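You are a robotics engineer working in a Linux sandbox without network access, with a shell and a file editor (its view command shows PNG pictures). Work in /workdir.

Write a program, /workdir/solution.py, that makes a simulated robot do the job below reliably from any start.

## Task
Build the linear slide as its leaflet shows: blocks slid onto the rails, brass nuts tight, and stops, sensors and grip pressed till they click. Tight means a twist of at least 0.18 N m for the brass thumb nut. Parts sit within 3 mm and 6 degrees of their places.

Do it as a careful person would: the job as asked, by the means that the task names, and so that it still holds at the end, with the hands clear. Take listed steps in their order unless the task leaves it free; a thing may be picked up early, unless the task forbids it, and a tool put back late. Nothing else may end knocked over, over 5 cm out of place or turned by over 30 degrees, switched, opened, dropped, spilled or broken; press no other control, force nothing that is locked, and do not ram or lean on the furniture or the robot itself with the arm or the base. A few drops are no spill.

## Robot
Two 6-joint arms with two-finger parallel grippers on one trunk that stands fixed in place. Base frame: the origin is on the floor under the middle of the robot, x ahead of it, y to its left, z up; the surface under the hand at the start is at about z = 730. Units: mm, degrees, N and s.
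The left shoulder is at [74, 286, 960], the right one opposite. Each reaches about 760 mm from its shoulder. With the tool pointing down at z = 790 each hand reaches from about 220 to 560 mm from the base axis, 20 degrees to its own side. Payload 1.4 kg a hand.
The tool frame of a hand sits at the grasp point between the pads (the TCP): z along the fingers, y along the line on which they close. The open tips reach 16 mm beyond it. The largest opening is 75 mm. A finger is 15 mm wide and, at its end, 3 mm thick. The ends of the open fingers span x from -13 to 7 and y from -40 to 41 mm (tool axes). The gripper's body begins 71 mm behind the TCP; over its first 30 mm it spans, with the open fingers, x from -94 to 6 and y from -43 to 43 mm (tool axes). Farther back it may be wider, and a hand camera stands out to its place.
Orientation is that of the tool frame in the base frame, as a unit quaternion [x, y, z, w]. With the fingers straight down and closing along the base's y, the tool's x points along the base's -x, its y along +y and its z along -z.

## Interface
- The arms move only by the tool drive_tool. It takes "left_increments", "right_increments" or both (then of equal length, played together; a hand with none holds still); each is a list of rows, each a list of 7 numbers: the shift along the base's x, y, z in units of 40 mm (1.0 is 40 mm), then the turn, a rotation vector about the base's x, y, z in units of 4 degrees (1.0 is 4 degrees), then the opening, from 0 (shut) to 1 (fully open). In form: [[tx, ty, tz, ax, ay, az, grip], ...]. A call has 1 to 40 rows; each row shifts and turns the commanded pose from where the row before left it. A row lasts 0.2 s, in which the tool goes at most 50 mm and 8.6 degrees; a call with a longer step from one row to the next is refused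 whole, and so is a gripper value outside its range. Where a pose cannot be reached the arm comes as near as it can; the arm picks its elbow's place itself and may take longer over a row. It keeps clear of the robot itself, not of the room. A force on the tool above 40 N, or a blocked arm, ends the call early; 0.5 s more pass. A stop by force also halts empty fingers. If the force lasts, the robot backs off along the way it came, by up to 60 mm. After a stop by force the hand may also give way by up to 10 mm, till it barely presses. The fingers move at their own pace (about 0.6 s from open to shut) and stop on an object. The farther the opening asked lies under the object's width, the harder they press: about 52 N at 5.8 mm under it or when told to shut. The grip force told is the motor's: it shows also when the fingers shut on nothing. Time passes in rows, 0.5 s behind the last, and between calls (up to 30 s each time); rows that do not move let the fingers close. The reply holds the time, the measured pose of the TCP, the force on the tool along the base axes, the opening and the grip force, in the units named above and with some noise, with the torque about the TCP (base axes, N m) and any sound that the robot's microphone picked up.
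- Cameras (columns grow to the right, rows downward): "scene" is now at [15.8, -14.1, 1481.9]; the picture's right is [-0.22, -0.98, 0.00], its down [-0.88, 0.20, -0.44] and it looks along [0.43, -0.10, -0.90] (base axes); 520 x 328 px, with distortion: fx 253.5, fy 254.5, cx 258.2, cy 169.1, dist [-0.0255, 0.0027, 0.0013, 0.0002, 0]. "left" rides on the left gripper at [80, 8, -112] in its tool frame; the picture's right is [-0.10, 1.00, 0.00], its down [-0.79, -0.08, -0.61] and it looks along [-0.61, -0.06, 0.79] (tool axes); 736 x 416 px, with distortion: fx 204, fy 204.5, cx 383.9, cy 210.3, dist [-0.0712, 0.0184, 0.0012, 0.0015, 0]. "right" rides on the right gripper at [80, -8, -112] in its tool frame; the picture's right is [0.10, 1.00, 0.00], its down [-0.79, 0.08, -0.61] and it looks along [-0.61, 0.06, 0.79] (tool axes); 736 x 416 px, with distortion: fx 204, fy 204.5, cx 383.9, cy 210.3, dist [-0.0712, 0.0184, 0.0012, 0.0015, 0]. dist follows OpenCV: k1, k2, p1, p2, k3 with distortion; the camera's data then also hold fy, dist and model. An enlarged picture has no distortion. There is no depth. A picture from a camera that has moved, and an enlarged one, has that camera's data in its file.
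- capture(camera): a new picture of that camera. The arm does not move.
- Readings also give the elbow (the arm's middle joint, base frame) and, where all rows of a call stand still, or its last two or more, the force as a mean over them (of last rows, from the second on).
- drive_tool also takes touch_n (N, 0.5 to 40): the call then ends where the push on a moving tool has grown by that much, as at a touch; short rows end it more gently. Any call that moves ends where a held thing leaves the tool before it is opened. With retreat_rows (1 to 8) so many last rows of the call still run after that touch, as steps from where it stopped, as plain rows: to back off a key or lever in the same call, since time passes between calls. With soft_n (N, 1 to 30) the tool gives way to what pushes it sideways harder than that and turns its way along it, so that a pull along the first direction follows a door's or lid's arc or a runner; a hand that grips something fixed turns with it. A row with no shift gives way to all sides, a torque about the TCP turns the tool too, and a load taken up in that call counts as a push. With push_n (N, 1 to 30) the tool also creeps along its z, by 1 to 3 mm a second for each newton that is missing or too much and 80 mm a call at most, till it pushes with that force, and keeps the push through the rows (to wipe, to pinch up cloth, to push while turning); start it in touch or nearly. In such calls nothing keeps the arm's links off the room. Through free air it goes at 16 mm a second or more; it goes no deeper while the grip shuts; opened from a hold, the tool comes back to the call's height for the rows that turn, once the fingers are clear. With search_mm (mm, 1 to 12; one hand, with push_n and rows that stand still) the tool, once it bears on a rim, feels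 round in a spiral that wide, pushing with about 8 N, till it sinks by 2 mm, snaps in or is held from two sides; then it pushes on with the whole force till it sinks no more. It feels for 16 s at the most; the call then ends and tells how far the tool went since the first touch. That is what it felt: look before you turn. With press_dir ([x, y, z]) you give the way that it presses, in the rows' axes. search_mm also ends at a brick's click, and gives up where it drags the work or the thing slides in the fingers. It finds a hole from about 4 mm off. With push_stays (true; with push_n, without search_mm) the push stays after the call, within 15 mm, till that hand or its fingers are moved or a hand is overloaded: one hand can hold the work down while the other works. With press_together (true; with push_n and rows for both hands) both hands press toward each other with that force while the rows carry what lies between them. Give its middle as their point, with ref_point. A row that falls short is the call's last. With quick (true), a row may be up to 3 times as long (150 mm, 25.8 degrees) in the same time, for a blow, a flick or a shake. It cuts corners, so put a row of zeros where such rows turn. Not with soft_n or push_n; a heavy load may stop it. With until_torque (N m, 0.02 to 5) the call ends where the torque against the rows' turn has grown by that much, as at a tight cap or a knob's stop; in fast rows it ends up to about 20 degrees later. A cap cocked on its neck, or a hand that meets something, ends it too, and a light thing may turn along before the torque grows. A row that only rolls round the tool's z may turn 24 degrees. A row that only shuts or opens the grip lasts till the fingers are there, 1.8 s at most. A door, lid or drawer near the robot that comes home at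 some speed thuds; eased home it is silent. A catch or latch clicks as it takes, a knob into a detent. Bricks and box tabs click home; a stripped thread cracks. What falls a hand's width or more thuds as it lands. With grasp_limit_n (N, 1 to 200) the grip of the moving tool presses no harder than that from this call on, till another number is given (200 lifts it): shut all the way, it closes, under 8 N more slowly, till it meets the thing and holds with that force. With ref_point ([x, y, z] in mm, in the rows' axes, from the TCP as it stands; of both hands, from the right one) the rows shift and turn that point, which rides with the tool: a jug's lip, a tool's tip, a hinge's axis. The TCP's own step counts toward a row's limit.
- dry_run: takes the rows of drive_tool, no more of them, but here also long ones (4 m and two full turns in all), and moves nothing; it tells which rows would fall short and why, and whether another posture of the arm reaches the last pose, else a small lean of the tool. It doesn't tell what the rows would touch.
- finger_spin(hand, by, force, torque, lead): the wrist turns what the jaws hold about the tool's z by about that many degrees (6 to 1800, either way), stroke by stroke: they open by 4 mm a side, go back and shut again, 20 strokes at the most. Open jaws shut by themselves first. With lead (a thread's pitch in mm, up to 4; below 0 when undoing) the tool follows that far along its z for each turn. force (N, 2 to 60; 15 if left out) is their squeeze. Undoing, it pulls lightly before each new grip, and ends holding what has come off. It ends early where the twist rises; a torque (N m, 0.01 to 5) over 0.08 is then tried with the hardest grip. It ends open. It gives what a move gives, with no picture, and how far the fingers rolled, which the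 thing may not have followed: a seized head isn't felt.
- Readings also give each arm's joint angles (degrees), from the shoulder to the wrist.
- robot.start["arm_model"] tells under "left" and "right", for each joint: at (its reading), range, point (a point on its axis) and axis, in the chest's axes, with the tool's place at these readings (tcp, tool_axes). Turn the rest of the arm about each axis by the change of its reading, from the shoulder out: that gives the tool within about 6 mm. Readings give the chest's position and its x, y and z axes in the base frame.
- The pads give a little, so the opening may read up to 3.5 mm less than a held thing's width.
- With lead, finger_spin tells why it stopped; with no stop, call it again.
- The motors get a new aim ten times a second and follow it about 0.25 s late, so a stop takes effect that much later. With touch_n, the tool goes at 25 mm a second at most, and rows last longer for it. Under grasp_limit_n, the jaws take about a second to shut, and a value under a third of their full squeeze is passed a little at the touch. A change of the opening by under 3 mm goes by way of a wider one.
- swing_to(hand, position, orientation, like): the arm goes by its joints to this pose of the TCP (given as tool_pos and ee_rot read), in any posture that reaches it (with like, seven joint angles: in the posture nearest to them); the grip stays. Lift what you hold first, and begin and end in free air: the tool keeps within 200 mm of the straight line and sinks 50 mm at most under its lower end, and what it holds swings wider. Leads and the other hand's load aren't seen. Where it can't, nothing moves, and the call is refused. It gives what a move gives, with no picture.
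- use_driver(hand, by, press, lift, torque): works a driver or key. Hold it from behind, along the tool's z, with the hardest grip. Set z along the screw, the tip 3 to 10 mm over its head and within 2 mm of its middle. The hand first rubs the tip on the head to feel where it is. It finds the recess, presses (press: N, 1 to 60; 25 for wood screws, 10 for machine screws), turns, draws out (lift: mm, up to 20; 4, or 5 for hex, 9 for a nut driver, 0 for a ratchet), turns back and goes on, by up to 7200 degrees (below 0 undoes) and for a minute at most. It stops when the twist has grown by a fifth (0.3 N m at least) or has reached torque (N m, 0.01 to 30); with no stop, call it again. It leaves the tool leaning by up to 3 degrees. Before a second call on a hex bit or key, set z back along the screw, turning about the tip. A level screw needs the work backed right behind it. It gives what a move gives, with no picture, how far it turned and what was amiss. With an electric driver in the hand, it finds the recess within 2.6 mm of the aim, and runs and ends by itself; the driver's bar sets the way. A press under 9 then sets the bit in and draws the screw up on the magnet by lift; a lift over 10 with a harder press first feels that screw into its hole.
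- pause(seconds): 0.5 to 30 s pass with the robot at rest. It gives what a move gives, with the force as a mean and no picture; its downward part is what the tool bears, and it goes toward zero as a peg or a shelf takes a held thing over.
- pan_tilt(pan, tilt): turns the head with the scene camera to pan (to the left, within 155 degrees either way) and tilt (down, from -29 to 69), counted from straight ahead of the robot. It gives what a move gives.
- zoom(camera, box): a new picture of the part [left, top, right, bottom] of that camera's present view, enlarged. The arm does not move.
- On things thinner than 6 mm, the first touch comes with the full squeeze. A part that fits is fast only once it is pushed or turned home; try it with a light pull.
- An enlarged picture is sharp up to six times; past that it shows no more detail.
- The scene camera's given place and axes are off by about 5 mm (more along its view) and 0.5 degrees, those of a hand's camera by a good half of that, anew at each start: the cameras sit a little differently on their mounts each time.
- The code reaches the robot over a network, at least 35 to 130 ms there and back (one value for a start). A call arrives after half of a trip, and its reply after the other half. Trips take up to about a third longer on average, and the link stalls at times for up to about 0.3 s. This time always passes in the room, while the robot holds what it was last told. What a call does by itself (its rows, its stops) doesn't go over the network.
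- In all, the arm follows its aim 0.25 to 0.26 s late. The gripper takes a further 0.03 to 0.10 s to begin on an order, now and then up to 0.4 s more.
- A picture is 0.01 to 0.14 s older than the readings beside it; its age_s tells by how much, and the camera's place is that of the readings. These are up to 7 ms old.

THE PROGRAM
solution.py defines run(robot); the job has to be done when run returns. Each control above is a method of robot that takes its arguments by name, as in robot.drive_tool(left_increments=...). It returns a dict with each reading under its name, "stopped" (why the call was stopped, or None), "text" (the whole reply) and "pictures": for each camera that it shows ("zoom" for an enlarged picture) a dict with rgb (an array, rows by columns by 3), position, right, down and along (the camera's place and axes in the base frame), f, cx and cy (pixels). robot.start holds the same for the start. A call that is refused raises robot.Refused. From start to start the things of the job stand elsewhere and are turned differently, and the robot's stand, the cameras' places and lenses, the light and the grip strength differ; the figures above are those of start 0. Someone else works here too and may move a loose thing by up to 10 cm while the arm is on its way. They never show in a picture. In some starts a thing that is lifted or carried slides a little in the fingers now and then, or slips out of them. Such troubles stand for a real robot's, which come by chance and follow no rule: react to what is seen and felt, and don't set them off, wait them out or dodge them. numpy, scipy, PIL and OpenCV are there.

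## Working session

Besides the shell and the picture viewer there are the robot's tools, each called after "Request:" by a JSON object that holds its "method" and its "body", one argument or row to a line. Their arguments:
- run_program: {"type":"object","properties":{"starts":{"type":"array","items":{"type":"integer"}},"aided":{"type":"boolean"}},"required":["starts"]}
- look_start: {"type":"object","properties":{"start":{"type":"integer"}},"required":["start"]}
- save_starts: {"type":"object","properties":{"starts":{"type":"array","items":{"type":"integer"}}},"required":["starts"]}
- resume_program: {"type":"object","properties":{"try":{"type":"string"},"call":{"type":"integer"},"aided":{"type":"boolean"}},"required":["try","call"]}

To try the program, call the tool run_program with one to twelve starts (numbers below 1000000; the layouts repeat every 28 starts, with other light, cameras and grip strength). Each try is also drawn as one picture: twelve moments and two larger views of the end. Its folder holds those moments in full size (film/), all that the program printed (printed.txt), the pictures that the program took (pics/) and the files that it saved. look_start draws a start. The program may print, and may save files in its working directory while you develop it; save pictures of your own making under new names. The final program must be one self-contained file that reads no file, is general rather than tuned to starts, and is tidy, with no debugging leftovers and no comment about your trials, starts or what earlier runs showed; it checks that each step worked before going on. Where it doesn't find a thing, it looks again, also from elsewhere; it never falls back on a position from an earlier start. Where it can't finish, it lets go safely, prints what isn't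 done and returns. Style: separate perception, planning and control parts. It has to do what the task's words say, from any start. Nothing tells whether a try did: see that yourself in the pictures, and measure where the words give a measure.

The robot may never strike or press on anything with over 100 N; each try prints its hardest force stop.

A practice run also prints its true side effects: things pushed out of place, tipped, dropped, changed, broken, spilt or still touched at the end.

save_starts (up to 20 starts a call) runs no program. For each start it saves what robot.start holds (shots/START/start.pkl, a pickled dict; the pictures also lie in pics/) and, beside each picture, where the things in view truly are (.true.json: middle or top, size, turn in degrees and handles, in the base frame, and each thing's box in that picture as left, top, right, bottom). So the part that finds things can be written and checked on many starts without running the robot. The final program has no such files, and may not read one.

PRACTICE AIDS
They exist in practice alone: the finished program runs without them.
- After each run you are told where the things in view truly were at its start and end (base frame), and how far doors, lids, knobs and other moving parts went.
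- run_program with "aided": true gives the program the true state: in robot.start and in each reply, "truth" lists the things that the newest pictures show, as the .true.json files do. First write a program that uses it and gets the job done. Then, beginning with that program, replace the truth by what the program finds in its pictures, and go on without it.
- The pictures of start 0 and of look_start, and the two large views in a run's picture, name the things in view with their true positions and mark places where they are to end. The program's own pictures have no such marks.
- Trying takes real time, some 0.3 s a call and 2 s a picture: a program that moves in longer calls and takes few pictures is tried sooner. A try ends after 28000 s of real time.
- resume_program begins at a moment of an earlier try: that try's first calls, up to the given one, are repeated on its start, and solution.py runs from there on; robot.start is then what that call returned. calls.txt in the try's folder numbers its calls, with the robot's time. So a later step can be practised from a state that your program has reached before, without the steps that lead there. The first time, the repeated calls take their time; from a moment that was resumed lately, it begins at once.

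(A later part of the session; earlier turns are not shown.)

```bash
cd /workdir; ls; wc -l src/*.py; cat src/p5_arm.py
```

```text
J
L
N
T
__pycache__
b10.py
build.py
c1.py
c10.py
c11.py
c12.py
c13.py
c14.py
c15.py
c16.py
c17.py
c18.py
c19.py
c2.py
c20.py
c21.py
c22.py
c23.py
c24.py
c25.py
c3.py
c4.py
c5.py
c6.py
c7.py
c8.py
c9.py
crop.py
dev.py
devrun.py
e1.py
e2.py
e3.py
e4.py
e5.py
ed.py
exp.py
fitdims.py
mos.py
old
pics
plot.py
runs
shots
show.py
sol_dev.py
sol_nut.py
sol_nut2.py
solution.py
src
start0
tmp
why.py
   205 src/p0_head.py
   133 src/p1_shapes.py
   216 src/p2_kinds.py
   262 src/p3_view.py
   425 src/p4_find.py
   355 src/p5_arm.py
   265 src/p6_eyes.py
   291 src/p7_plan.py
   320 src/p8_skills.py
   322 src/p9_job.py
  2794 total


# ---------------------------------------------------------------------------------------------------
# Control: one soft arm
# ---------------------------------------------------------------------------------------------------

class Trouble(Exception):
    """A step did not go as planned."""


class Stopped(Trouble):
    """The robot has ended a move by itself."""


class Lost(Trouble):
    """A part is not where it should be."""

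    def __init__(self, part, how):
        super().__init__(f"the {part.kind.name} {how}")
        self.part = part


def required(result, task):
    if not result:
        raise Trouble(f"could not {task}")
    return result


class Calibration:
    """A Kalman filter that learns from pictures where the tool truly is for given joint readings."""

    OFFSET, BACKLASH, SAG, TOOL, BASE = np.s_[0:6], np.s_[6:12], np.s_[12:15], np.s_[15:21], np.s_[21:27]
    PLAY, DRIFT, PASSING = np.s_[27:33], np.s_[33:36], np.s_[27:36]
    SPREAD = np.r_[np.r_[1.2, 1.6, 2, 3, 2.5, 3, [0.07] * 6, 0.6, 0.6, 0.8] * DEG, [0.8] * 3, [0.4 * DEG] * 3,
                   6, 6, 1.5, np.r_[0.15, 0.15, 0.6, 0.12, 0.05, 0.05, 0.15, 0.15, 0.15] * DEG, [0.6] * 3]

    def __init__(self, kinematics):
        self.kinematics = kinematics
        self.state, self.cov = np.zeros(36), np.diag(self.SPREAD ** 2)
        self.state[self.BACKLASH] = -np.array([0.18, 0.06, 0.02, 0.08, 0.05, 0.06]) * DEG
        self.side = np.zeros(6)

    def _loads(self, q):
        T, points, axes = self.kinematics.chain(q)
        return np.cross(axes[1:4], apply(T, (-44, 0, -100)) - points[1:4])[:, 2] / (-450, -280, -140)

    def _bent(self, q):
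        x = self.state
        bent = q + x[self.OFFSET] + x[self.BACKLASH] * self.side + x[self.PLAY]
        bent[1:4] += x[self.SAG] * self._loads(q)
        return bent

    def pose(self, q):
        x = self.state
        T = self.kinematics.forward(self._bent(q)) @ nudged(np.eye(4), x[self.TOOL])
        return shifted(nudged(np.eye(4), x[self.BASE]) @ T, x[self.DRIFT])

    def jacobian(self, q, at=(0, 0, 0)):
        return self.kinematics.jacobian(self._bent(q), at)

    def unplaced(self, T):
        """Poses as the bare kinematics have them, without the errors at their two ends."""
        x = self.state
        return inv(nudged(np.eye(4), x[self.BASE])) @ shifted(T, -x[self.DRIFT]) @ inv(nudged(np.eye(4), x[self.TOOL]))

    def rough_joints(self, T):
        q = self.kinematics.inverse(self.unplaced(T))[0] - self.state[self.OFFSET]
        q[..., 1:4] -= self.state[self.SAG] * self._loads(q.reshape(-1, 6).mean(0))
        return q

    def joints(self, T):
        """The readings at which the tool truly has a pose."""
        q = self.rough_joints(T)
        return q + self.kinematics.inverse(self.unplaced(T))[0] - self._bent(q)

    def moved(self, by):
        self.side = np.clip(self.side + by / (0.2 * DEG), -1, 1)
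        kept = np.ones(36)
        kept[self.PASSING] = 0.98 * math.exp(-norm(by) / (20 * DEG))
        self.state = self.state * kept
        self.cov = self.cov * np.outer(kept, kept) + np.diag((1 - kept ** 2) * self.SPREAD ** 2)

    def rates(self, q, point):
        """The twist about a point that each state gives to the tool."""
        T = self.pose(q)
        J = self.jacobian(q, apply(inv(T), point))

        def lever(origin):
            return np.block([[np.eye(3), np.cross(np.eye(3), point - origin).T], [np.zeros((3, 3)), np.eye(3)]])

        return np.hstack([J, J * self.side, J[:, 1:4] * self._loads(q), lever(T[:3, 3]) @ np.kron(np.eye(2), T[:3, :3]),
                          lever(np.zeros(3)), J, np.eye(6)[:, :3]])

    def learn(self, rates, expected, twist, left):
        """Takes in a measured twist whose covariance has shrunk from expected to left."""
        gain = self.cov @ rates.T @ np.linalg.inv(expected)
        self.state = self.state + gain @ twist
        self.cov = self.cov - gain @ (expected - left) @ gain.T
        self.cov = (self.cov + self.cov.T) / 2


class Arm:
    """Moves an arm joint by joint. A joint stays put until its aim leads it by enough to overcome its friction."""

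    STIFFNESS = np.array([80, 80, 80, 10, 10, 10]) * 1000.0
    LEAST_STEP = np.array([0.1, 0.12, 0.15, 0.03, 0.04, 0.1]) * DEG
    LEADS = np.array([[-0.45, -1.9, -1.05, -0.95, -0.75, -0.85], [0.45, 1.35, 1.05, 0.95, 0.75, 0.85]]) * DEG

    def __init__(self, robot, hand, ears):
        self.robot, self.hand, self.ears, self.side = robot, hand, ears, 1 if hand == "left" else -1
        self.kinematics = Kinematics(hand)
        self.calibration = Calibration(self.kinematics)
        self.leads = self.LEADS.copy()
        self.opening = self.width = robot.start[hand + "_gripper_width"]
        self.q = self._joints_in(robot.start)
        self.command = self.kinematics.forward(self.q)
        self.lens = View(robot.start["pictures"][hand])
        self.told_mount = inv(self.command) @ self.lens.told
        self.mount = self.told_mount.copy()
        self.held = self.in_hand = self.taken_from = None
        self.aim, self.readings = self.q, robot.start[hand + "_joint angles"]
        self.astray = False

    @property
    def pose(self):
        return self.calibration.pose(self.q)

    def _joints_in(self, reply):
        """The joint readings, made finer by the reading of the tool's pose."""
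        q = self.kinematics.from_readings(reply[self.hand + "_joint angles"])
        read = pose(reply[self.hand + "_tool_pos"], quat_matrix(reply[self.hand + "_ee_rot"]))
        weights = 1 / np.r_[[0.1] * 3, [0.05 * DEG] * 3, [0.03 * DEG] * 6]
        rates = np.vstack([self.kinematics.jacobian(q), np.eye(6)]) * weights[:, None]
        misses = np.r_[twist_between(self.kinematics.forward(q), read), np.zeros(6)] * weights
        return q + np.linalg.lstsq(rates, misses, rcond=None)[0]

    def arrive(self, q):
        self.calibration.moved(q - self.q)
        self.q = q
        self.carry_along()

    def carry_along(self):
        if self.held is not None:
            self.held.pose = self.pose @ self.in_hand

    def bracing(self, q, force=(0, 0, 0)):
        """How far the aims must lead for the pinch to give a force and to bear its load."""
        torques = self.kinematics.jacobian(q, PINCH)[:3].T @ force
        if self.held is not None:
            middle = apply(self.in_hand, self.held.kind.middle)
            torques = torques + self.kinematics.jacobian(q, middle)[2] * self.held.kind.weight
        return torques / self.STIFFNESS

    def lead(self, ways):
        """The lead for joints that go up (1), go down (-1) or rest (0)."""
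        return self.leads.mean(0) + np.asarray(ways) * (self.leads[1] - self.leads[0]) / 2

    def resting_aim(self):
        return self.q + self.lead(0) + self.bracing(self.q)

    def _take_in(self, reply):
        self.arrive(self._joints_in(reply))
        self.width, self.readings = reply[self.hand + "_gripper_width"], reply[self.hand + "_joint angles"]
        self.ears.listen(reply)
        self.astray = bool(reply["stopped"]) or any(cue in reply["text"] for cue in ("out of reach", "the measured"))

    def aim_anew(self):
        """Sets the robot's aim afresh to where the arm rests; any stop or shortfall leaves that aim unknown."""
        aim = self.resting_aim()
        command = self.kinematics.forward(aim)
        try:
            self._take_in(self.robot.swing_to(hand=self.hand, position=command[:3, 3].tolist(),
                                              orientation=quaternion(command).tolist(), like=list(self.readings)))
        except self.robot.Refused:
            note("RESYNC refused", self.astray)  # dev
            if not self.astray:
                return
            aim, command = self.q, self.kinematics.forward(self.q)
        note("RESYNC", not self.astray, (self.resting_aim() - aim) / DEG, level=int(not self.astray and norm(self.resting_aim() - aim) < 0.3 * DEG))  # dev
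        self.aim, self.command = aim, command

    def play(self, aims, openings=None, **options):
        """Sends joint aims, one to a row, as rows of tool increments."""
        rows = []
        for aim, self.opening in zip(aims, np.broadcast_to(self.opening if openings is None else openings, len(aims))):
            goal = self.kinematics.forward(aim)
            step = twist_between(self.command, goal)
            count = math.ceil(max(norm(step[:3]) / 49, norm(step[3:]) / (8.5 * DEG), 1))
            row = np.r_[step[:3] / 40 / count, step[3:] / (4 * DEG) / count, min(self.opening / FULL_OPENING, 1)]
            rows += [row.tolist()] * count
            self.aim, self.command = aim, goal
        for first in range(0, len(rows), 40):
            was_astray, lost = self.astray, None
            try:
                reply = self.robot.drive_tool(**{self.hand + "_increments": rows[first:first + 40]}, **options)
            except self.robot.Refused as refusal:
                self.astray = True
                self.aim_anew()
                raise Stopped(str(refusal)) from refusal
            self._take_in(reply)
            stop = reply["stopped"] or (self.astray and f"the {self.hand} arm fell short")
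            if self.held is not None and (self.width < 1.5 or "left the tool" in (stop or "")):
                lost, self.held = self.held, None
            self.astray |= was_astray
            if self.astray:
                self.aim_anew()
            if lost is not None:
                raise Lost(lost, "slipped out of the fingers")
            if stop:
                raise Stopped(stop)

    def timed(self, path, pace):
        """Points of a joint path, at most pace mm apart and closer near its ends."""
        poses = [self.kinematics.forward(q) for q in path]
        steps = np.array([twist_between(a, b) for a, b in zip(poses, poses[1:])])
        lengths = np.maximum(np.linalg.norm(steps[:, :3], axis=1) / pace,
                             np.linalg.norm(steps[:, 3:], axis=1) / (min(pace / 2, 8) * DEG))
        marks = np.r_[0, np.cumsum(lengths + 1e-9)]
        shares = [0.6, 0.2] if marks[-1] < 0.8 else [0.45] + [1.0] * math.ceil(marks[-1] - 1.2) + [0.55, 0.2]
        at = np.cumsum(shares) / sum(shares) * marks[-1]
        return np.column_stack([np.interp(at, marks, column) for column in np.transpose(path)])

    def follow(self, path, pace=12.0, opening=None, free=True, force=(0, 0, 0), tries=3):
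        """Goes along a joint path, and in free air learns from where it ends how much lead each joint needs."""
        start = self.q
        path = np.vstack([start, path])
        idle = np.abs(path - start).max(0) < self.LEAST_STEP
        path[:, idle] = start[idle]
        ways, run, aims, last = np.zeros(6), np.zeros(6), [], start
        for q in self.timed(path, pace):
            step, last = q - last, q
            ways = np.where(np.abs(step) > np.where(ways == 0, 0, 0.03 * DEG), np.sign(step), ways)
            run = np.where(run * ways < 0, 0, run) + step
            aims.append(q + self.lead(ways) + self.bracing(q, force))
        self.arrive(last - run)
        try:
            self.play(aims + aims[-1:], opening)
        except Stopped as stop:
            # At full stretch the lead alone can be taken for a blocked arm.
            note("STOPPED", stop, (last - self.q) / DEG)  # dev
            if "blocked" not in str(stop) or tries == 1:
                raise
            rest = path[np.linalg.norm(path[:-1] - self.q, axis=1).argmin() + 1:]
            if apart(self.kinematics.forward(last), self.kinematics.forward(self.q)) > 6:
                self.follow(rest, pace, opening, False, force, tries - 1)
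            return
        note("follow", self.hand[0], "run", run / DEG, "miss", (last - self.q) / DEG, "lead", self.lead(ways) / DEG, "q", self.q / DEG, pace, free, self.held and self.held.kind.name, level=1)  # dev
        if free:
            miss = np.clip(last - self.q, -0.8 * DEG, 0.8 * DEG)
            for row, way in enumerate(SIGNS):
                self.leads[row] += np.where(ways == way, 0.25, 0.08 * np.abs(ways)) * miss * (1 if pace < 20 else 0.5)
            self.leads = np.clip(self.leads, self.LEADS - 0.6 * DEG, self.LEADS + 0.6 * DEG)

    def trim(self, step, loaded=False):
        """A small step of some joints. One that has stuck gets more lead; if loaded, the others keep up their push."""
        rest = self.aim if loaded else self.resting_aim()
        fresh = self.q + self.lead(np.sign(step)) + self.bracing(self.q)
        kept = np.where(step > 0, np.maximum(fresh, self.aim), np.minimum(fresh, self.aim))
        aim, goal = np.where(np.abs(step) < self.LEAST_STEP, rest, kept + step), self.q + step
        with contextlib.suppress(Stopped):
            self.play([aim - step / 4, aim, aim])
        note("trim", self.hand[0], step / DEG, (goal - self.q) / DEG, (kept - fresh) / DEG, level=1)  # dev

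    def trunk_gaps(self, tools, opening):
        """How far poses are from those that the controller refuses as too near the trunk. It goes by its readings."""
        read = np.array([self.kinematics.forward(q) for q in self.calibration.rough_joints(tools)])
        return TRUNK.gaps(read, guard_balls(round(opening)))

    def skirting(self, T):
        """A pose over the mat, moved ahead as far as it takes to pass the trunk."""
        margin = min(0.6 * (apply(T, TIP)[2] - MAT_Z - 12), 18)
        for _ in range(4 if T[0, 3] < 350 else 0):
            T = shifted(T, (max(margin - self.trunk_gaps(T[None], self.width)[0], 0), 0, 0))
        return T

    def line(self, goal, start=None):
        """The joint path along a straight line."""
        start = self.pose if start is None else start
        count = int(max(apart(start, goal) / 8, norm(twist_between(start, goal)[3:]) / (5 * DEG))) + 1
        return [self.calibration.joints(self.skirting(between(start, goal, (i + 1) / count))) for i in range(count)]

    def glide(self, goal, **manner):
        self.follow(self.line(goal), **manner)

    def shove(self, start, shift):
        """Goes slowly from a pose by a shift, in stages, and gives up when the hand lags as if against a jam."""
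        count = math.ceil(norm(shift) / 30)
        for stage in range(count):
            goal = shifted(start, shift * (stage + 1) / count)
            self.follow(self.line(goal), pace=8.0, free=False)
            note(" shove", twist_between(self.pose @ pose(TIP), goal @ pose(TIP))[:3])  # dev
            if apart(self.pose, goal) > 15:
                self.play([self.resting_aim()] * 2)
                break

    def wrist_step(self, miss, at, along, yaw_matters):
        """The wrist's turn that removes a miss of a tool point, as far as it lies across a direction."""
        across = np.eye(3) - np.outer(along, along)
        weights = np.zeros((6, 6))
        weights[:3, :3] = across / 0.15
        weights[3:, 3:] = np.diag([1 / 1.5, 1 / 1.5, 1 / (0.15 if yaw_matters else 1.0)]) / DEG
        J = self.calibration.jacobian(self.q, at)
        return np.r_[0, 0, 0, np.linalg.lstsq(weights @ J[:, 3:], weights @ miss, rcond=None)[0]]

    def sinking_way(self, at):
        """The direction in which a tool point sinks when only the shoulder turns."""
        return unit(self.calibration.jacobian(self.q, at)[:3, 1])

    def shoulder_step(self, depth):
        """The turn of the shoulder alone that lowers the pinch by a depth."""
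        return np.eye(6)[1] * -depth / self.calibration.jacobian(self.q, PINCH)[2, 1]

    def dip(self, depth):
        """Lowers the tool along the sinking way, on which no other joint can jerk it aside."""
        self.follow([self.q + self.shoulder_step(depth)], pace=4.0, free=False)

    def press(self, force, wiggle=0.0):
        """Builds up a downward force, holds it while the wrist may wiggle, and takes it off again."""
        rest = self.resting_aim()
        full = self.q + self.lead((0, 1, 0, 0, 0, 0)) + self.bracing(self.q, -UP * force)
        ramp = [rest + share * (full - rest) for share in np.linspace(0, 1, int(force / 5) + 3)[1:]]
        swirl = [full + np.r_[0, 0, 0, math.cos(a), math.sin(a), 0] * wiggle for a in np.arange(0, 12.6, 1.05) if wiggle]
        with contextlib.suppress(Stopped):
            self.play(ramp + swirl + [full] * 2)
        note("  force", force, self.robot.last[self.hand + "_contact_force"], (full - self.q) / DEG, apply(self.pose, PINCH))  # dev
        self.play([(full + self.resting_aim()) / 2, self.resting_aim()])

    def rock(self, force, turn):
        """Twists what the fingers hold to and fro about the upright while they give a force, and ends at a turn."""
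        rest = self.resting_aim() + self.bracing(self.q, force)
        way = self.kinematics.jacobian(self.q)[5] * self.STIFFNESS[5] / self.STIFFNESS * np.sign(turn)
        with contextlib.suppress(Stopped):
            self.play([rest + way * angle * DEG for angle in (-3, -3, 3, 3, min(abs(turn) / DEG, 2))])

    def twist(self):
        """The clockwise twist in N m that the hand gives about the upright, from the lag of its roll less friction."""
        lag = self.q[5] + self.LEADS[0, 5] - self.aim[5]
        return lag * self.STIFFNESS[5] / 1000 * -self.pose[2, 2]

    def set_fingers(self, opening, **options):
        self.play([self.resting_aim()] * 3, [self.opening, opening, opening], **options)

    def settle(self, goal, across, height, free=True):
        """Brings the pinch to a goal, first with the whole arm and then with the wrist, which moves more finely."""
        goal = self.skirting(goal)
        for _ in range(5):
            miss = twist_between(self.pose @ pose(PINCH), goal @ pose(PINCH))
            if abs(miss[2]) > height or norm(miss[:2]) > 6 or norm(miss[3:]) > 4 * DEG:
                self.glide(goal, free=free)
            elif norm(miss[:2]) > across or abs(miss[5]) > 1.5 * DEG:
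                self.trim(self.wrist_step(miss, PINCH, UP, True), loaded=not free)
            else:
                break
        note(" settle", twist_between(self.pose @ pose(PINCH), goal @ pose(PINCH))[:3], _)  # dev
        required(apart(self.pose, goal) < 9, f"bring the {self.hand} hand to its place")
```

```bash
cd /workdir; cat src/p6_eyes.py
```

```text
# ---------------------------------------------------------------------------------------------------
# Perception: looking, listening and keeping the world up to date
# ---------------------------------------------------------------------------------------------------

def zoom_box(lens, centre, zoom):
    half = np.array([lens.width, lens.height]) / zoom / 2
    centre = np.clip(centre, half, (lens.width, lens.height) - half)
    return [int(v) for v in (*(centre - half), *(centre + half))]


class Ears:
    """Counts the catches that have clicked home and have not popped open again."""

    def __init__(self):
        self.clicks = self.before = 0

    def listen(self, reply):
        sounds = reply["text"].partition("heard:")[2].partition("\n")[0]
        self.clicks += sounds.count("snap") + sounds.count("click") - sounds.count("pop")
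        sounds and note("HEARD", sounds)  # dev

    def await_click(self):
        self.before = self.clicks

    @property
    def clicked(self):
        return self.clicks > self.before


class Eyes:
    def __init__(self, robot, world, ears):
        self.robot, self.world, self.ears = robot, world, ears

    def _picture(self, camera, box_=None):
        reply = self.robot.capture(camera=camera) if box_ is None else self.robot.zoom(camera=camera, box=box_)
        self.ears.listen(reply)
        return View(reply["pictures"][camera if box_ is None else "zoom"])

    def overview(self, pan=0.0, tilt=58.0, zoom=3.8):
        """A sharp view of the whole mat from the head, or None if there is no mat in sight."""
        world = self.world
        self.robot.pan_tilt(pan=pan, tilt=tilt)
        wide = self._picture("scene")
        if world.bed is None:
            world.outline = mat_outline(wide)
        if world.outline is None:
            return None
        pixels = wide.project(np.c_[world.outline[:, 0], np.full(len(world.outline), MAT_Z)])
        size = np.array([wide.width, wide.height])
        low, high = np.maximum(pixels.min(0) - (14, 0), 0), np.minimum(pixels.max(0) + (14, 4), size)
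        half = size / zoom / 2
        centres = [np.linspace(a + h, b - h, max(math.ceil((b - a - 5) / (2 * h - 5)), 1))
                   for a, b, h in zip(low, high, half)]
        tiles = [self._picture("scene", zoom_box(wide, centre, zoom)) for centre in itertools.product(*centres)]
        return stitch(wide, tiles, np.r_[low, high], zoom)

    def survey(self, pan=0.0, tilt=58.0):
        """Finds the loose parts anew from the head. Those that the robot hides are taken to be where they were."""
        world, view = self.world, self.overview(pan, tilt)
        if view is None or (world.bed is None and not read_layout(view, world)):
            return
        fixed = [world.bed, *world.fitted()]
        fit = locate(view, fixed[:1], fixed[1:], world.bed.middle, slack(6, (0.4, 0.4, 1)))
        if fit.good():
            view.pose = inv(fit.motion) @ view.pose
        hidden = [part for part in world.loose() if part.middle[0] < 235]
        world.parts = world.fitted()
        world.parts += Finder(view, world, world.things()).find({kind: world.missing(kind) for kind in PART_KINDS})
        for part in hidden:
            if world.missing(part.kind) and all(norm(p.middle - part.middle) > 20 for p in world.loose(part.kind)):
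                world.parts.append(part)
        self._read_bar(view)
        dump("survey", view, world)  # dev

    def _read_bar(self, view):
        for bar in self.world.loose(BAR):
            if view.inside(view.project(bar.middle)) and bar_reads_forward(view, bar.pose) < 0:
                bar.pose = bar.pose @ pose(R=rot_z(math.pi))

    def look(self, arm, at=None, span=None):
        """A view from a hand: the whole picture, or one that is span mm high at a point."""
        box_ = None
        if at is not None:
            lens = arm.lens
            lens.pose = arm.pose @ arm.mount
            box_ = zoom_box(lens, lens.project(at), np.clip(lens.height / (span * lens.scale_at(at)), 1.3, 5))
        view = self._picture(arm.hand, box_)
        arm.arrive(arm.q + np.linalg.solve(arm.kinematics.jacobian(arm.q), twist_between(
            arm.kinematics.forward(arm.q), view.told @ inv(arm.told_mount))))
        view.pose = arm.pose @ arm.mount
        return view

    def _around(self, arm, things):
        others = [thing for thing in self.world.things() if thing not in things]
        return [Body(gripper_shape(round(arm.width)), arm.pose, 1.5), TRUNK, *others]

    def find_fingers(self, arm):
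        """Learns where the camera sits on the hand from how it sees the open fingers."""
        view = self.look(arm, apply(arm.pose, (0, 0, 0)), 75)
        fingers = Body(gripper_shape(round(arm.width, 1)), arm.pose)
        fit = locate(view, [fingers], [], arm.pose[:3, 3], slack((2.5, 2.5, 5), 0.2, view.pose))
        note("fingers", arm.hand, fit.support, fit.count, arm.pose[:3, :3].T @ fit.twist[:3])  # dev
        if fit.good(0.7):
            arm.mount = inv(arm.pose) @ inv(fit.motion) @ view.pose
        return fit.good(0.85)

    def observe(self, arm, view, things, own=FIXED, doubt=FIXED, least=0.6):
        """Fits things to a hand's view. The misfit is shared out between the arm, their own slack and a doubt."""
        about = np.mean([thing.middle for thing in things], 0)
        rates = arm.calibration.rates(arm.q, about)
        depth = np.r_[about - view.pose[:3, 3], 0, 0, 0] * 0.15 / max(thing.kind.size for thing in things)
        expected = rates @ arm.calibration.cov @ rates.T + own + doubt + np.outer(depth, depth)
        fit = locate(view, things, self._around(arm, things), about, expected)
        note("  see", things[0].kind.name, len(things), "%.2f %d" % (fit.support, fit.count), fit.twist[:3], fit.twist[3:] / DEG, "chi %.0f" % (fit.twist @ np.linalg.solve(expected, fit.twist)))  # dev
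        dump("see", view, [Thing(t.kind, fit.motion @ t.pose) for t in things], self._around(arm, things)[1:], arm.pose, arm.width)  # dev
        if not fit.good(least) or fit.twist @ np.linalg.solve(expected, fit.twist) > 80:
            return False
        arm.calibration.learn(rates, expected, -fit.twist, fit.cov)
        arm.carry_along()
        view.pose = arm.pose @ arm.mount
        if own is not FIXED:
            twist = own @ np.linalg.solve(expected, fit.twist)
            for thing in things:
                thing.pose = motion_about(about, twist) @ thing.pose
        return True

    def spot(self, arm, part):
        """Takes a close look at a loose part; False if it is not where it was thought to be."""
        view = self.look(arm, part.middle, 70 + part.kind.size / 2)
        seen = other_way_up(view, self.world, part, self._around(arm, [part]))
        if seen is not None:
            part.pose = seen
            raise Trouble(f"the {part.kind.name} lies otherwise than it seemed")
        if tilt_of(inv(settled(part, self.world)) @ part.pose) < 1.5 * DEG and abs(part.pose[2, 2]) > 0.99:
            if self.observe(arm, view, [part], slack((3, 3, 0.15), (0.1, 0.1, 4 * bool(part.kind.folds))), least=0.7):
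                return True
        return self.observe(arm, view, [part], slack((3, 3, 1.5), (3, 3, 8)), least=0.66)

    def see_slide(self, arm, view):
        """Takes bearings from the bed and what is fixed on it, and then sees where the carriage stands."""
        world = self.world
        carriage = world.carriage()
        fixed = [world.bed] + [part for part in world.fitted() if part not in carriage]
        seen = self.observe(arm, view, fixed, doubt=slack(0.1, 0.03), least=0.55)
        for table in world.fitted(TABLE):
            near, far = (slack((play, 0.3, 0.02), (0.01, 0.01, 1), world.bed.pose) for play in (3, 12))
            seen |= (self.observe(arm, view, world.with_rider(table), near, least=0.7)
                     or self.observe(arm, view, carriage, far, least=0.6))
            for block in world.fitted(BLOCK):
                stud = np.sign(apply(inv(table.pose), block.middle)) * (BLOCK_X, RAIL_Y, 0)
                world.run_along(block, apply(inv(world.bed.pose) @ table.pose, stud)[0])
        return seen

    def see_runners(self, arm, view):
        """As see_slide, and also sees where each block stands whose stud is bare."""
        world, seen = self.world, self.see_slide(arm, view)
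        bed, play = world.bed.pose, 0.8 if world.fitted(TABLE) else 3
        for block in world.fitted(BLOCK):
            bare = seen and len(world.with_rider(block)) == 1
            at = self.measure(arm, view, block, slack((play, 0.3, 0.05), 0.1, bed)) if bare else None
            if at is not None:
                world.run_along(block, *apply(inv(bed), at[:3, 3])[:2])
        return seen

    def height_of(self, arm, part):
        """How far a part stands above the place on the slide where it should be; None if it is not there."""
        for span in (90 + part.kind.size * 0.6, 260):
            view = self.look(arm, part.middle, span)
            self.see_slide(arm, view)
            play = 1.5 if part.kind in (TABLE, GRIP) else 0.4
            seen = self.measure(arm, view, part, slack((play, play, 2), (1, 1, play * bool(part.kind.folds))))
            if seen is not None:
                note(" seated", part.kind.name, twist_between(part.pose, seen)[:3] @ rot_z(heading_of(arm.pose)), tilt_of(seen) / DEG)  # dev
                part.pose = shifted(part.pose, twist_between(part.pose, seen)[:3] * (play > 1, play > 1, 0))
                return seen[2, 3] - part.pose[2, 3]
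        return None

    def turn_left(self, arm, nut):
        """How far a nut has still to be turned, from the gap under it."""
        view = self.look(arm, nut.middle, 110)
        self.see_slide(arm, view)
        seen = self.measure(arm, view, nut, slack((0.7, 0.4, 1.5), (0.3, 0.3, 0), self.world.bed.pose))
        if seen is None:
            raise Lost(nut, "is not on its stud")
        nut.pose = pose(seen[:3, 3], nut.pose[:3, :3])
        note(" gap %.2f" % (nut.pose[2, 3] - self.world.ground(nut.middle)))  # dev
        return (nut.pose[2, 3] - self.world.ground(nut.middle)) / PITCH * 2 * math.pi

    def nuts_off(self, arm):
        """How far along the bed each nut, and so each block, stands from its place; a row for each rail."""
        world = self.world
        table, nuts = world.fitted(TABLE)[0], world.fitted(NUT)
        view = self.look(arm, table.middle, 190)
        self.see_slide(arm, view)
        for nut in nuts:
            seen = self.measure(arm, view, nut, slack((0.8, 0.4, 0.2), (0.1, 0.1, 0), world.bed.pose))
            nut.pose = nut.pose if seen is None else shifted(nut.pose, (seen - nut.pose)[:3, 3] * (1, 1, 0))
        places = apply(inv(world.bed.pose), [nut.middle for nut in nuts])
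        offs = np.sort(places[np.argsort(places[:, 1]), 0].reshape(2, 2)) - (-BLOCK_X, BLOCK_X)
        note(" square", offs.ravel(), world.along(table), wrap(yaw_of(inv(world.bed.pose) @ table.pose), math.pi) / DEG)  # dev
        return offs

    def see_holder(self, arm, view):
        return self.observe(arm, view, [self.world.holder], slack((3, 3, 0.15), (0.1, 0.1, 1)))

    def measure(self, arm, view, part, cov):
        """The pose of a part in a view whose own pose is known, or None."""
        fit = locate(view, [part], self._around(arm, [part]), part.middle, cov)
        note("  measure", part.kind.name, "%.2f %d" % (fit.support, fit.count), fit.twist[:3], fit.twist[3:] / DEG)  # dev
        dump("measure", view, [Thing(part.kind, fit.motion @ part.pose)], self._around(arm, [part])[1:], arm.pose, arm.width)  # dev
        return fit.motion @ part.pose if fit.good(0.6, 15) else None

    def orient(self, arm):
        """The first look from a hand, whose pose may be some degrees off."""
        view, world = self.look(arm), self.world
        things = world.things(world.leaflet)
        about = world.bed.middle
        rates = arm.calibration.rates(arm.q, about)
        expected = rates @ arm.calibration.cov @ rates.T
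        fits = []
        for roll in (0, -3, 3, -6, 6):
            first = motion_about(view.pose[:3, 3], np.r_[0, 0, 0, view.pose[:3, 2] * roll * DEG])
            fit = locate(view, [thing.moved(first) for thing in things], self._around(arm, things), about, expected)
            fits.append((fit.support, twist_between(pose(about), fit.motion @ first @ pose(about))))
            if fit.support > 0.75:
                break
        support, twist = max(fits, key=lambda pair: pair[0])
        note("orient", arm.hand, [round(f[0], 2) for f in fits], twist[:3], twist[3:] / DEG)  # dev
        if support < 0.5:
            return False
        arm.calibration.learn(rates, expected, -twist, expected * 0.03)
        view.pose = arm.pose @ arm.mount
        return self.observe(arm, view, things, doubt=slack(2, 0.3), least=0.5)

    def see_held(self, arm, view, loose=1.0):
        """Measures how the held part sits in the fingers."""
        part = arm.held
        about = apply(arm.pose, PINCH)
        cov = slack(np.array([1.5, 0.5, 1.5]) * loose, np.array([0.7, 3, 1.0]) * loose, arm.pose)
        spin = np.r_[0, 0, 0, part.pose[:3, 2]]
        if part.kind.folds == 0:
            cov = cov - 0.99 * np.outer(cov @ spin, cov @ spin) / (spin @ cov @ spin)
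        elif part.kind is TABLE or arm.width < 8:
            cov = cov + np.outer(spin, spin) * (3 * DEG) ** 2
        fit = locate_part(view, part, self._around(arm, [part]), about, cov)
        note("  held", part.kind.name, "%.2f %d" % (fit.support, fit.count), fit.twist[:3] @ arm.pose[:3, :3], fit.twist[3:] @ arm.pose[:3, :3] / DEG)  # dev
        dump("held", view, [Thing(part.kind, fit.motion @ part.pose)], self._around(arm, [part])[1:], arm.pose, arm.width)  # dev
        if fit.good(0.62, 15):
            part.pose = fit.motion @ part.pose
            arm.in_hand = inv(arm.pose) @ part.pose
            return True
        return loose < 3 and self.see_held(arm, view, 3.5)

    def search(self, arm, view):
        """Looks in a hand's view for parts that are missing."""
        world = self.world
        finder = Finder(view, world, world.things(), self._around(arm, [])[:1])
        found = finder.find({kind: world.missing(kind) for kind in PART_KINDS})
        world.parts += found
        if any(part.kind is BAR for part in found):
            self._read_bar(view)
        note("search", arm.hand, [brief(t) for t in found])  # dev
        return found
```

```bash
cd /workdir; cat src/p8_skills.py
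```

```text
# ---------------------------------------------------------------------------------------------------
# Control: handling parts
# ---------------------------------------------------------------------------------------------------

NUT_OPENING = 36.0


class Hands:
    """The skills of the two arms. One arm works at a time while the other is parked."""

    def __init__(self, robot, world, eyes, ears):
        self.world, self.eyes, self.ears = world, eyes, ears
        self.arms = [Arm(robot, hand, ears) for hand in HANDS]
        self.planner, self.working = Planner(world, self.arms), self.arms[0]

    def park(self, arm):
        goal = pose((200, arm.side * 550, 1000), tool_rotation(arm.side * 30 * DEG))
        if apart(arm.pose, goal) > 60:
            arm.follow(self.planner.route(arm, goal, arm.width), pace=45, free=False)

    def travel(self, arm, goal, opening=None):
        if arm is not self.working:
            self.park(self.working)
            self.working = arm
            arm.aim_anew()
        if opening is not None and arm.trunk_gaps(goal[None], arm.width)[0] < 40:
            arm.set_fingers(opening)
        arm.follow(self.planner.route(arm, goal, opening or 0), pace=28 if arm.held else 42, opening=opening)
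        arm.aim_anew()

    def lift_off(self, arm, part):
        arm.glide(raised(arm.pose, max(part.top + 12 - apply(arm.pose, TIP)[2], 12)), free=False)

    def pick(self, leg):
        arm, part = leg.arm, leg.part
        part.pose = leg.start
        opening = self.planner.opening(arm, part.pose @ leg.grasp, leg.hold.width, part)
        rise = part.top - apply(part.pose @ leg.grasp, TIP)[2] + 6
        self.travel(arm, raised(part.pose @ leg.grasp, rise + 24), opening)
        for height, across, level in ((rise, 1.8, 4), (0, 1.0, 1.5)):
            if not self.eyes.spot(arm, part) or apart(part.pose, leg.start) > 12:
                raise Lost(part, "is not where it was seen")
            arm.settle(raised(part.pose @ leg.grasp, height), across, level)
        if self.eyes.spot(arm, part):
            arm.settle(part.pose @ leg.grasp, 1.0, 1.8)
        arm.set_fingers(0)
        note(" closed", arm.width, leg.hold.width)  # dev
        if not max(leg.hold.width - (20 if leg.hold.rough else 5), 1.5) < arm.width < leg.hold.width + 2.5:
            arm.set_fingers(opening)
            self.lift_off(arm, part)
            raise Lost(part, "was not caught between the fingers")
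        planned = inv(leg.grasp)
        offset = twist_between(pose(PINCH), inv(arm.pose) @ part.pose @ leg.grasp @ pose(PINCH))
        arm.held, arm.in_hand = part, motion_about(PINCH, offset * (1, 0, 1, 0, 1, 0)) @ planned
        arm.taken_from = part.pose
        if part.kind is BLOCK and any(part.distance(apply(rail.pose, rail.shape.corners)).min() < 0
                                      for rail in self.world.fitted(RAIL)):
            x = self.world.along(part)
            arm.glide(shifted(arm.pose, self.world.bed.pose[:3, 0] * (math.copysign(ENTRY_X + 6, x) - x)), free=False)
        arm.glide(raised(arm.pose, 28), free=False)

    def let_go(self, arm):
        part, arm.held = arm.held, None
        arm.set_fingers(self.planner.opening(arm, arm.pose, arm.width + 1, part))
        self.lift_off(arm, part)

    def offer(self, arm, mouth, bearings, fine=True):
        """Holds the part just over the pose that mouth() gives, so that it will sink right onto it."""
        part = arm.held

        def over(height):
            way = arm.sinking_way(arm.in_hand[:3, 3])
            return shifted(mouth(), way * height / way[2]) @ inv(arm.in_hand)

        def look():
            view = self.eyes.look(arm, mouth()[:3, 3], 90 + part.kind.size * 0.6)
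            if not (bearings(arm, view) & self.eyes.see_held(arm, view)):
                view = self.eyes.look(arm)
                bearings(arm, view)
                self.eyes.see_held(arm, view)

        high = raised(mouth() @ inv(arm.in_hand), 20)
        if apart(arm.pose, high) < 25 and norm(twist_between(arm.pose, high)[3:]) < 20 * DEG:
            arm.glide(high, free=False)
        else:
            self.travel(arm, high)
        look()
        arm.glide(over(6))
        if not fine:
            return
        look()
        reach, looked = part.kind.size * 0.3 * bool(part.kind.folds), 0
        for attempt in range(18):
            at = arm.in_hand[:3, 3]
            way, miss = arm.sinking_way(at), twist_between(part.pose, mouth())
            height, across = -miss[2], norm(miss[:3] - way * miss[2] / way[2])
            note(" offer", miss[:3], miss[3:] / DEG, "across %.2f" % across)  # dev
            if across > 6 or norm(miss[3:5]) * max(part.kind.size, 80) > 4.5:
                arm.glide(over(8), free=False)
            elif not 1.5 < height < 9:
                arm.trim(arm.shoulder_step(height - 4.5))
            elif across + abs(miss[5]) * reach > 0.45 + reach / 200 + attempt / 25:
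                arm.trim(arm.wrist_step(miss, at, way, reach > 0))
            elif attempt > looked + 2:
                looked = attempt + 1
                look()
            else:
                break

    def set_down(self, arm, at, fine=False):
        """Puts the held part down on the level ground under a pose."""
        part = arm.held
        at = raised(at, self.world.ground(at[:3, 3]) - apply(at, part.shape.corners)[:, 2].min())
        self.offer(arm, lambda: at, self.eyes.see_slide, fine)
        arm.dip(part.pose[2, 3] - at[2, 3] + 2)
        note(" down", twist_between(at, part.pose)[:3])  # dev
        self.let_go(arm)
        part.pose = settled(part, self.world)

    def insert(self, arm, seat, depth, bearings):
        """Lowers the held part by depth onto its pins or into its hole; seat() gives the pose in which it ends."""
        part, allowance = arm.held, np.zeros(3)

        def left():
            return part.pose[2, 3] - seat()[2, 3]

        def look():
            view = self.eyes.look(arm, part.pose[:3, 3], 90 + part.kind.size * 0.6)
            bearings(arm, view)
            self.eyes.see_held(arm, view)
            return twist_between(seat(), part.pose)

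        for _ in range(5):
            self.offer(arm, lambda: shifted(seat(), depth * UP + allowance), bearings)
            self.ears.await_click()
            arm.dip(left() - depth + 5)
            if left() > depth - 1.5:
                arm.dip(8)
            if left() > depth - 1.5:
                # The part stands on the rim, which tells its distance along the line of sight.
                landing, sight = look()[:3], (part.pose - arm.pose @ arm.mount)[:3, 3]
                landing -= sight * np.clip(landing[2] - depth, 0, 0.7) / sight[2]
                allowance[:2] = np.clip(allowance[:2] - 0.6 * np.clip(landing[:2], -2, 2), -1.5, 1.5)
                note(" landed", landing, allowance)  # dev
            for aside in ((0, 0), (0, 0), (-1.6, 0), (0, 1.3), (0, -1.3), (1.6, 0)):
                if left() < depth - 1.5:
                    break
                note(" rub", twist_between(raised(seat(), depth), part.pose)[:3] @ rot_z(heading_of(arm.pose)), aside)  # dev
                miss = twist_between(part.pose, shifted(seat(), rot_z(heading_of(arm.pose))[:, :2] @ aside))
                arm.trim(arm.wrist_step(miss, arm.in_hand[:3, 3], UP, bool(part.kind.folds)), loaded=True)
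            if 0 < left() < depth - 1.5:
                arm.glide(raised(arm.pose, -left() - 1), pace=6.0, free=False)
            if part.kind is NUT:
                self.turn(arm, part, arm.pose, 0, required(self.planner.stroke(part, arm), "start the nut")[2], 3)
            for wiggle in (0, 2):
                note(" sunk", twist_between(seat(), part.pose)[:3], wiggle)  # dev
                if self.ears.clicked or not 2 < left() < depth - 1.5:
                    break
                arm.press(6, wiggle * DEG)
            miss = look()
            note(" in", miss[:3], miss[3:] / DEG)  # dev
            sunk = -4 < miss[2] < max(depth - 5, depth / 2)
            if self.ears.clicked or (sunk and norm(miss[:2]) < 4.5 and tilt_of(part.pose) < 0.15):
                return
            arm.glide(raised(arm.pose, depth - miss[2] + 10), free=False)
        raise Lost(part, "does not go in")

    def click(self, arm):
        """Presses harder and harder until a click is heard."""
        for force in (10, 15, 20):
            if not self.ears.clicked:
                arm.press(force)
                note(" pressed", force, self.ears.clicked, apply(arm.pose, PINCH))  # dev

    def press_home(self, part, height):
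        """Presses with the shut fingertips on a part that stands too high; tells whether it clicked."""
        top = np.r_[part.middle[:2], part.top + height]
        arm, tool = required(self.planner.toucher(top + 3 * UP, part), f"press on the {part.kind.name}")
        self.travel(arm, raised(tool, 18), 0)
        self.eyes.see_slide(arm, self.eyes.look(arm, top, 140))
        arm.settle(tool, 1.5, 2.5)
        self.ears.await_click()
        arm.dip(apply(arm.pose, TIP)[2] - top[2] + 1)
        self.click(arm)
        self.lift_off(arm, part)
        return self.ears.clicked

    def push(self, part, shift, opening, depths, see, fine=False):
        """Pushes a part along with the fingertips; see(arm) looks where it is."""
        arm, tool = required(self.planner.pusher(part, shift, opening, depths), f"push the {part.kind.name}")
        behind, goal, way = inv(part.pose) @ tool, part.middle + shift, unit(shift)
        self.travel(arm, raised(tool, part.top + 15 - apply(tool, TIP)[2]), opening)
        for height, across, level in ((max(depths) + 3, 2, 4), (0, 1.5, 1.5)):
            if not (see(arm) or part.fitted):
                raise Lost(part, "is not where it was seen")
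            arm.settle(raised(part.pose @ behind, height), across, level)

        def gap():
            """How far the fingers are from the part along the way; below 0 if they would be in it."""
            steps = np.arange(-100, 40, 0.5)
            level = raised(arm.pose, (part.pose @ behind - arm.pose)[2] @ (*TIP, 1))
            touch = part.gaps(np.array([shifted(level, way * step) for step in steps]), gripper_balls(round(arm.width)))
            return steps[np.argmax(touch < max(touch.min(), 0) + 0.01)]

        arm.shove(part.pose @ behind, way * (max(gap(), 0) + (goal - part.middle) @ way))
        part.pose = shifted(part.pose, -way * min(gap(), 0))
        note(" pushed", goal - part.middle, "tip z", apply(arm.pose, TIP)[2] - part.pose[2, 3])  # dev
        for _ in range(12 if fine else 0):
            by = (goal - part.middle) @ way if see(arm) else 0
            if not 0.5 < by < 20:
                break
            by, before = by * 0.85, apply(arm.pose, TIP)
            arm.trim(arm.wrist_step(np.r_[way * by, 0, 0, 0], TIP, UP, False), loaded=True)
            part.pose = shifted(part.pose, way * max((apply(arm.pose, TIP) - before) @ way, 0))
        arm.glide(shifted(arm.pose, 6 * UP - 6 * way), free=False)
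        self.lift_off(arm, part)
        if not (see(arm) or part.fitted):
            raise Lost(part, "did not go where it was pushed")

    def walk_carriage(self):
        """Takes the carriage by its post and rocks it to the middle. Pushed straight, it would stick and then dart."""
        world, eyes = self.world, self.eyes
        handle, along = world.with_rider(world.fitted(TABLE)[0])[-1], world.bed.pose[:3, 0]
        hold = handle.kind.holds[0]
        arm, tool = required(self.planner.toucher(apply(handle.pose, hold.centre), handle, hold.width + 8),
                             "take the carriage")
        grasp = inv(handle.pose) @ tool
        self.travel(arm, raised(tool, 35), hold.width + 10)
        for height, across, level in ((18, 2, 4), (0, 1.0, 2)):
            offs = eyes.nuts_off(arm)
            arm.settle(raised(handle.pose @ grasp, height), across, level)
        arm.set_fingers(0)
        force = 1.5
        for _ in range(50):
            left, worst = -(offs.max() + offs.min()) / 2, np.abs(offs).max()
            arm.rock(along * math.copysign(force, left), np.mean(offs[1] - offs[0]) / (2 * RAIL_Y))
            offs = eyes.nuts_off(arm)
            before, left = left, -(offs.max() + offs.min()) / 2
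            note(" jog", force, before - left, left, apply(arm.pose, TIP)[2] - handle.pose[2, 3])  # dev
            if (abs(left) < 0.4 and not 1 < np.abs(offs).max() < worst - 0.1) or force > 7:
                break
            slow = abs(before) - abs(left) < min(abs(left) / 2, 0.6 if force < 3.2 else 0.25)
            force = 1.0 if before * left < 0.2 else force + 0.5 * slow
        arm.set_fingers(hold.width + 10)
        self.lift_off(arm, handle)

    def centre_carriage(self, allowed):
        for limit in (allowed, 2.5, 2.8, 3.2):
            if np.abs(self.eyes.nuts_off(self.working)).max() < limit:
                return
            self.walk_carriage()
        raise Trouble("could not bring the carriage to the middle")

    def turn(self, arm, nut, tool, start, end, force=0.0):
        """Swings the tool round a nut between two clockwise angles from a pose, while it presses down."""
        arc = [turned(tool, -UP * angle, nut.middle) for angle in np.linspace(start, end, 25)[1:]]
        arm.follow([arm.calibration.joints(T) for T in arc], 18, free=False, force=-UP * force)

    def reach_for(self, nut):
        """Brings a hand over a nut; gives the arm, its grasp at the start of a stroke, and the stroke's angle."""
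        arm, tool, sweep = required(self.planner.stroke(nut), "turn the nut")
        note("strokes", arm.hand, -math.asin(tool[2, 0]) / DEG, heading_of(tool) / DEG, sweep / DEG)  # dev
        self.travel(arm, raised(tool, 22), NUT_OPENING)
        return arm, inv(nut.pose) @ tool, sweep

    def run_down(self, nut):
        """Turns a nut down to the table with a light grip."""
        arm, grasp, sweep = self.reach_for(nut)
        left = self.eyes.turn_left(arm, nut)
        while left > 45 * DEG:
            count = math.ceil(left / sweep)
            angle = left / count
            for _ in range(min(max(count - 2, 2), 5, count)):
                arm.settle(nut.pose @ grasp, 2.5, 2.5)
                arm.set_fingers(0, grasp_limit_n=15)
                self.turn(arm, nut, nut.pose @ grasp, 0, angle, 0.5)
                nut.pose = raised(nut.pose, -PITCH * angle / (2 * math.pi))
                arm.set_fingers(NUT_OPENING, grasp_limit_n=200)
                self.turn(arm, nut, nut.pose @ grasp, angle, 0)
            before, left = left, self.eyes.turn_left(arm, nut)
            if left > before - angle / 2:
                break
        self.lift_off(arm, nut)
        required(left < 2 * math.pi, "run the nut down")

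    def tighten(self, nut):
        """Turns a nut on in small steps with a firm grip until it is tight."""
        arm, grasp, sweep = self.reach_for(nut)
        most = 0.0
        for _ in range(math.ceil(500 * DEG / sweep)):
            self.eyes.turn_left(arm, nut)
            arm.settle(nut.pose @ grasp, 1.2, 1.8)
            arm.set_fingers(0, grasp_limit_n=200)
            angle, twist = 0.0, most
            while angle < sweep - 6 * DEG and most < TWIST_AIM and (most < TWIST_LEAST or twist > most - 0.04):
                step = (12 if twist < 0.14 else 5) * DEG
                self.turn(arm, nut, nut.pose @ grasp, angle, angle + step)
                angle, twist = angle + step, arm.twist() * (arm.width > 22)
                most = max(most, twist)
                note(" turned %.0f twist %.2f" % (angle / DEG, twist), arm.width, apply(arm.pose, PINCH) - nut.pose[:3, 3], arm.robot.last[arm.hand + "_grip_force"])  # dev
            arm.set_fingers(NUT_OPENING)
            if most > TWIST_LEAST:
                break
            self.turn(arm, nut, nut.pose @ grasp, angle, 0)
        self.lift_off(arm, nut)
        required(most > TWIST_LEAST, "tighten the nut")

    def stand_clear(self):
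        """After a trouble: lifts the hands from the work, and puts down what they hold."""
        for arm in self.arms:
            if arm.held is None and arm.opening < arm.width - 1.5:
                arm.set_fingers(arm.width + 7, grasp_limit_n=200)
            if apply(arm.pose, TIP)[2] < MAT_Z + 110:
                ahead = 30 if arm.trunk_gaps(arm.pose[None], arm.width)[0] < 20 else 0
                with contextlib.suppress(Stopped):
                    arm.glide(shifted(arm.pose, (ahead, 0, 40)), pace=20, free=False)
            if arm.held is not None:
                self.set_down(arm, self.planner.resting_place(arm))
```

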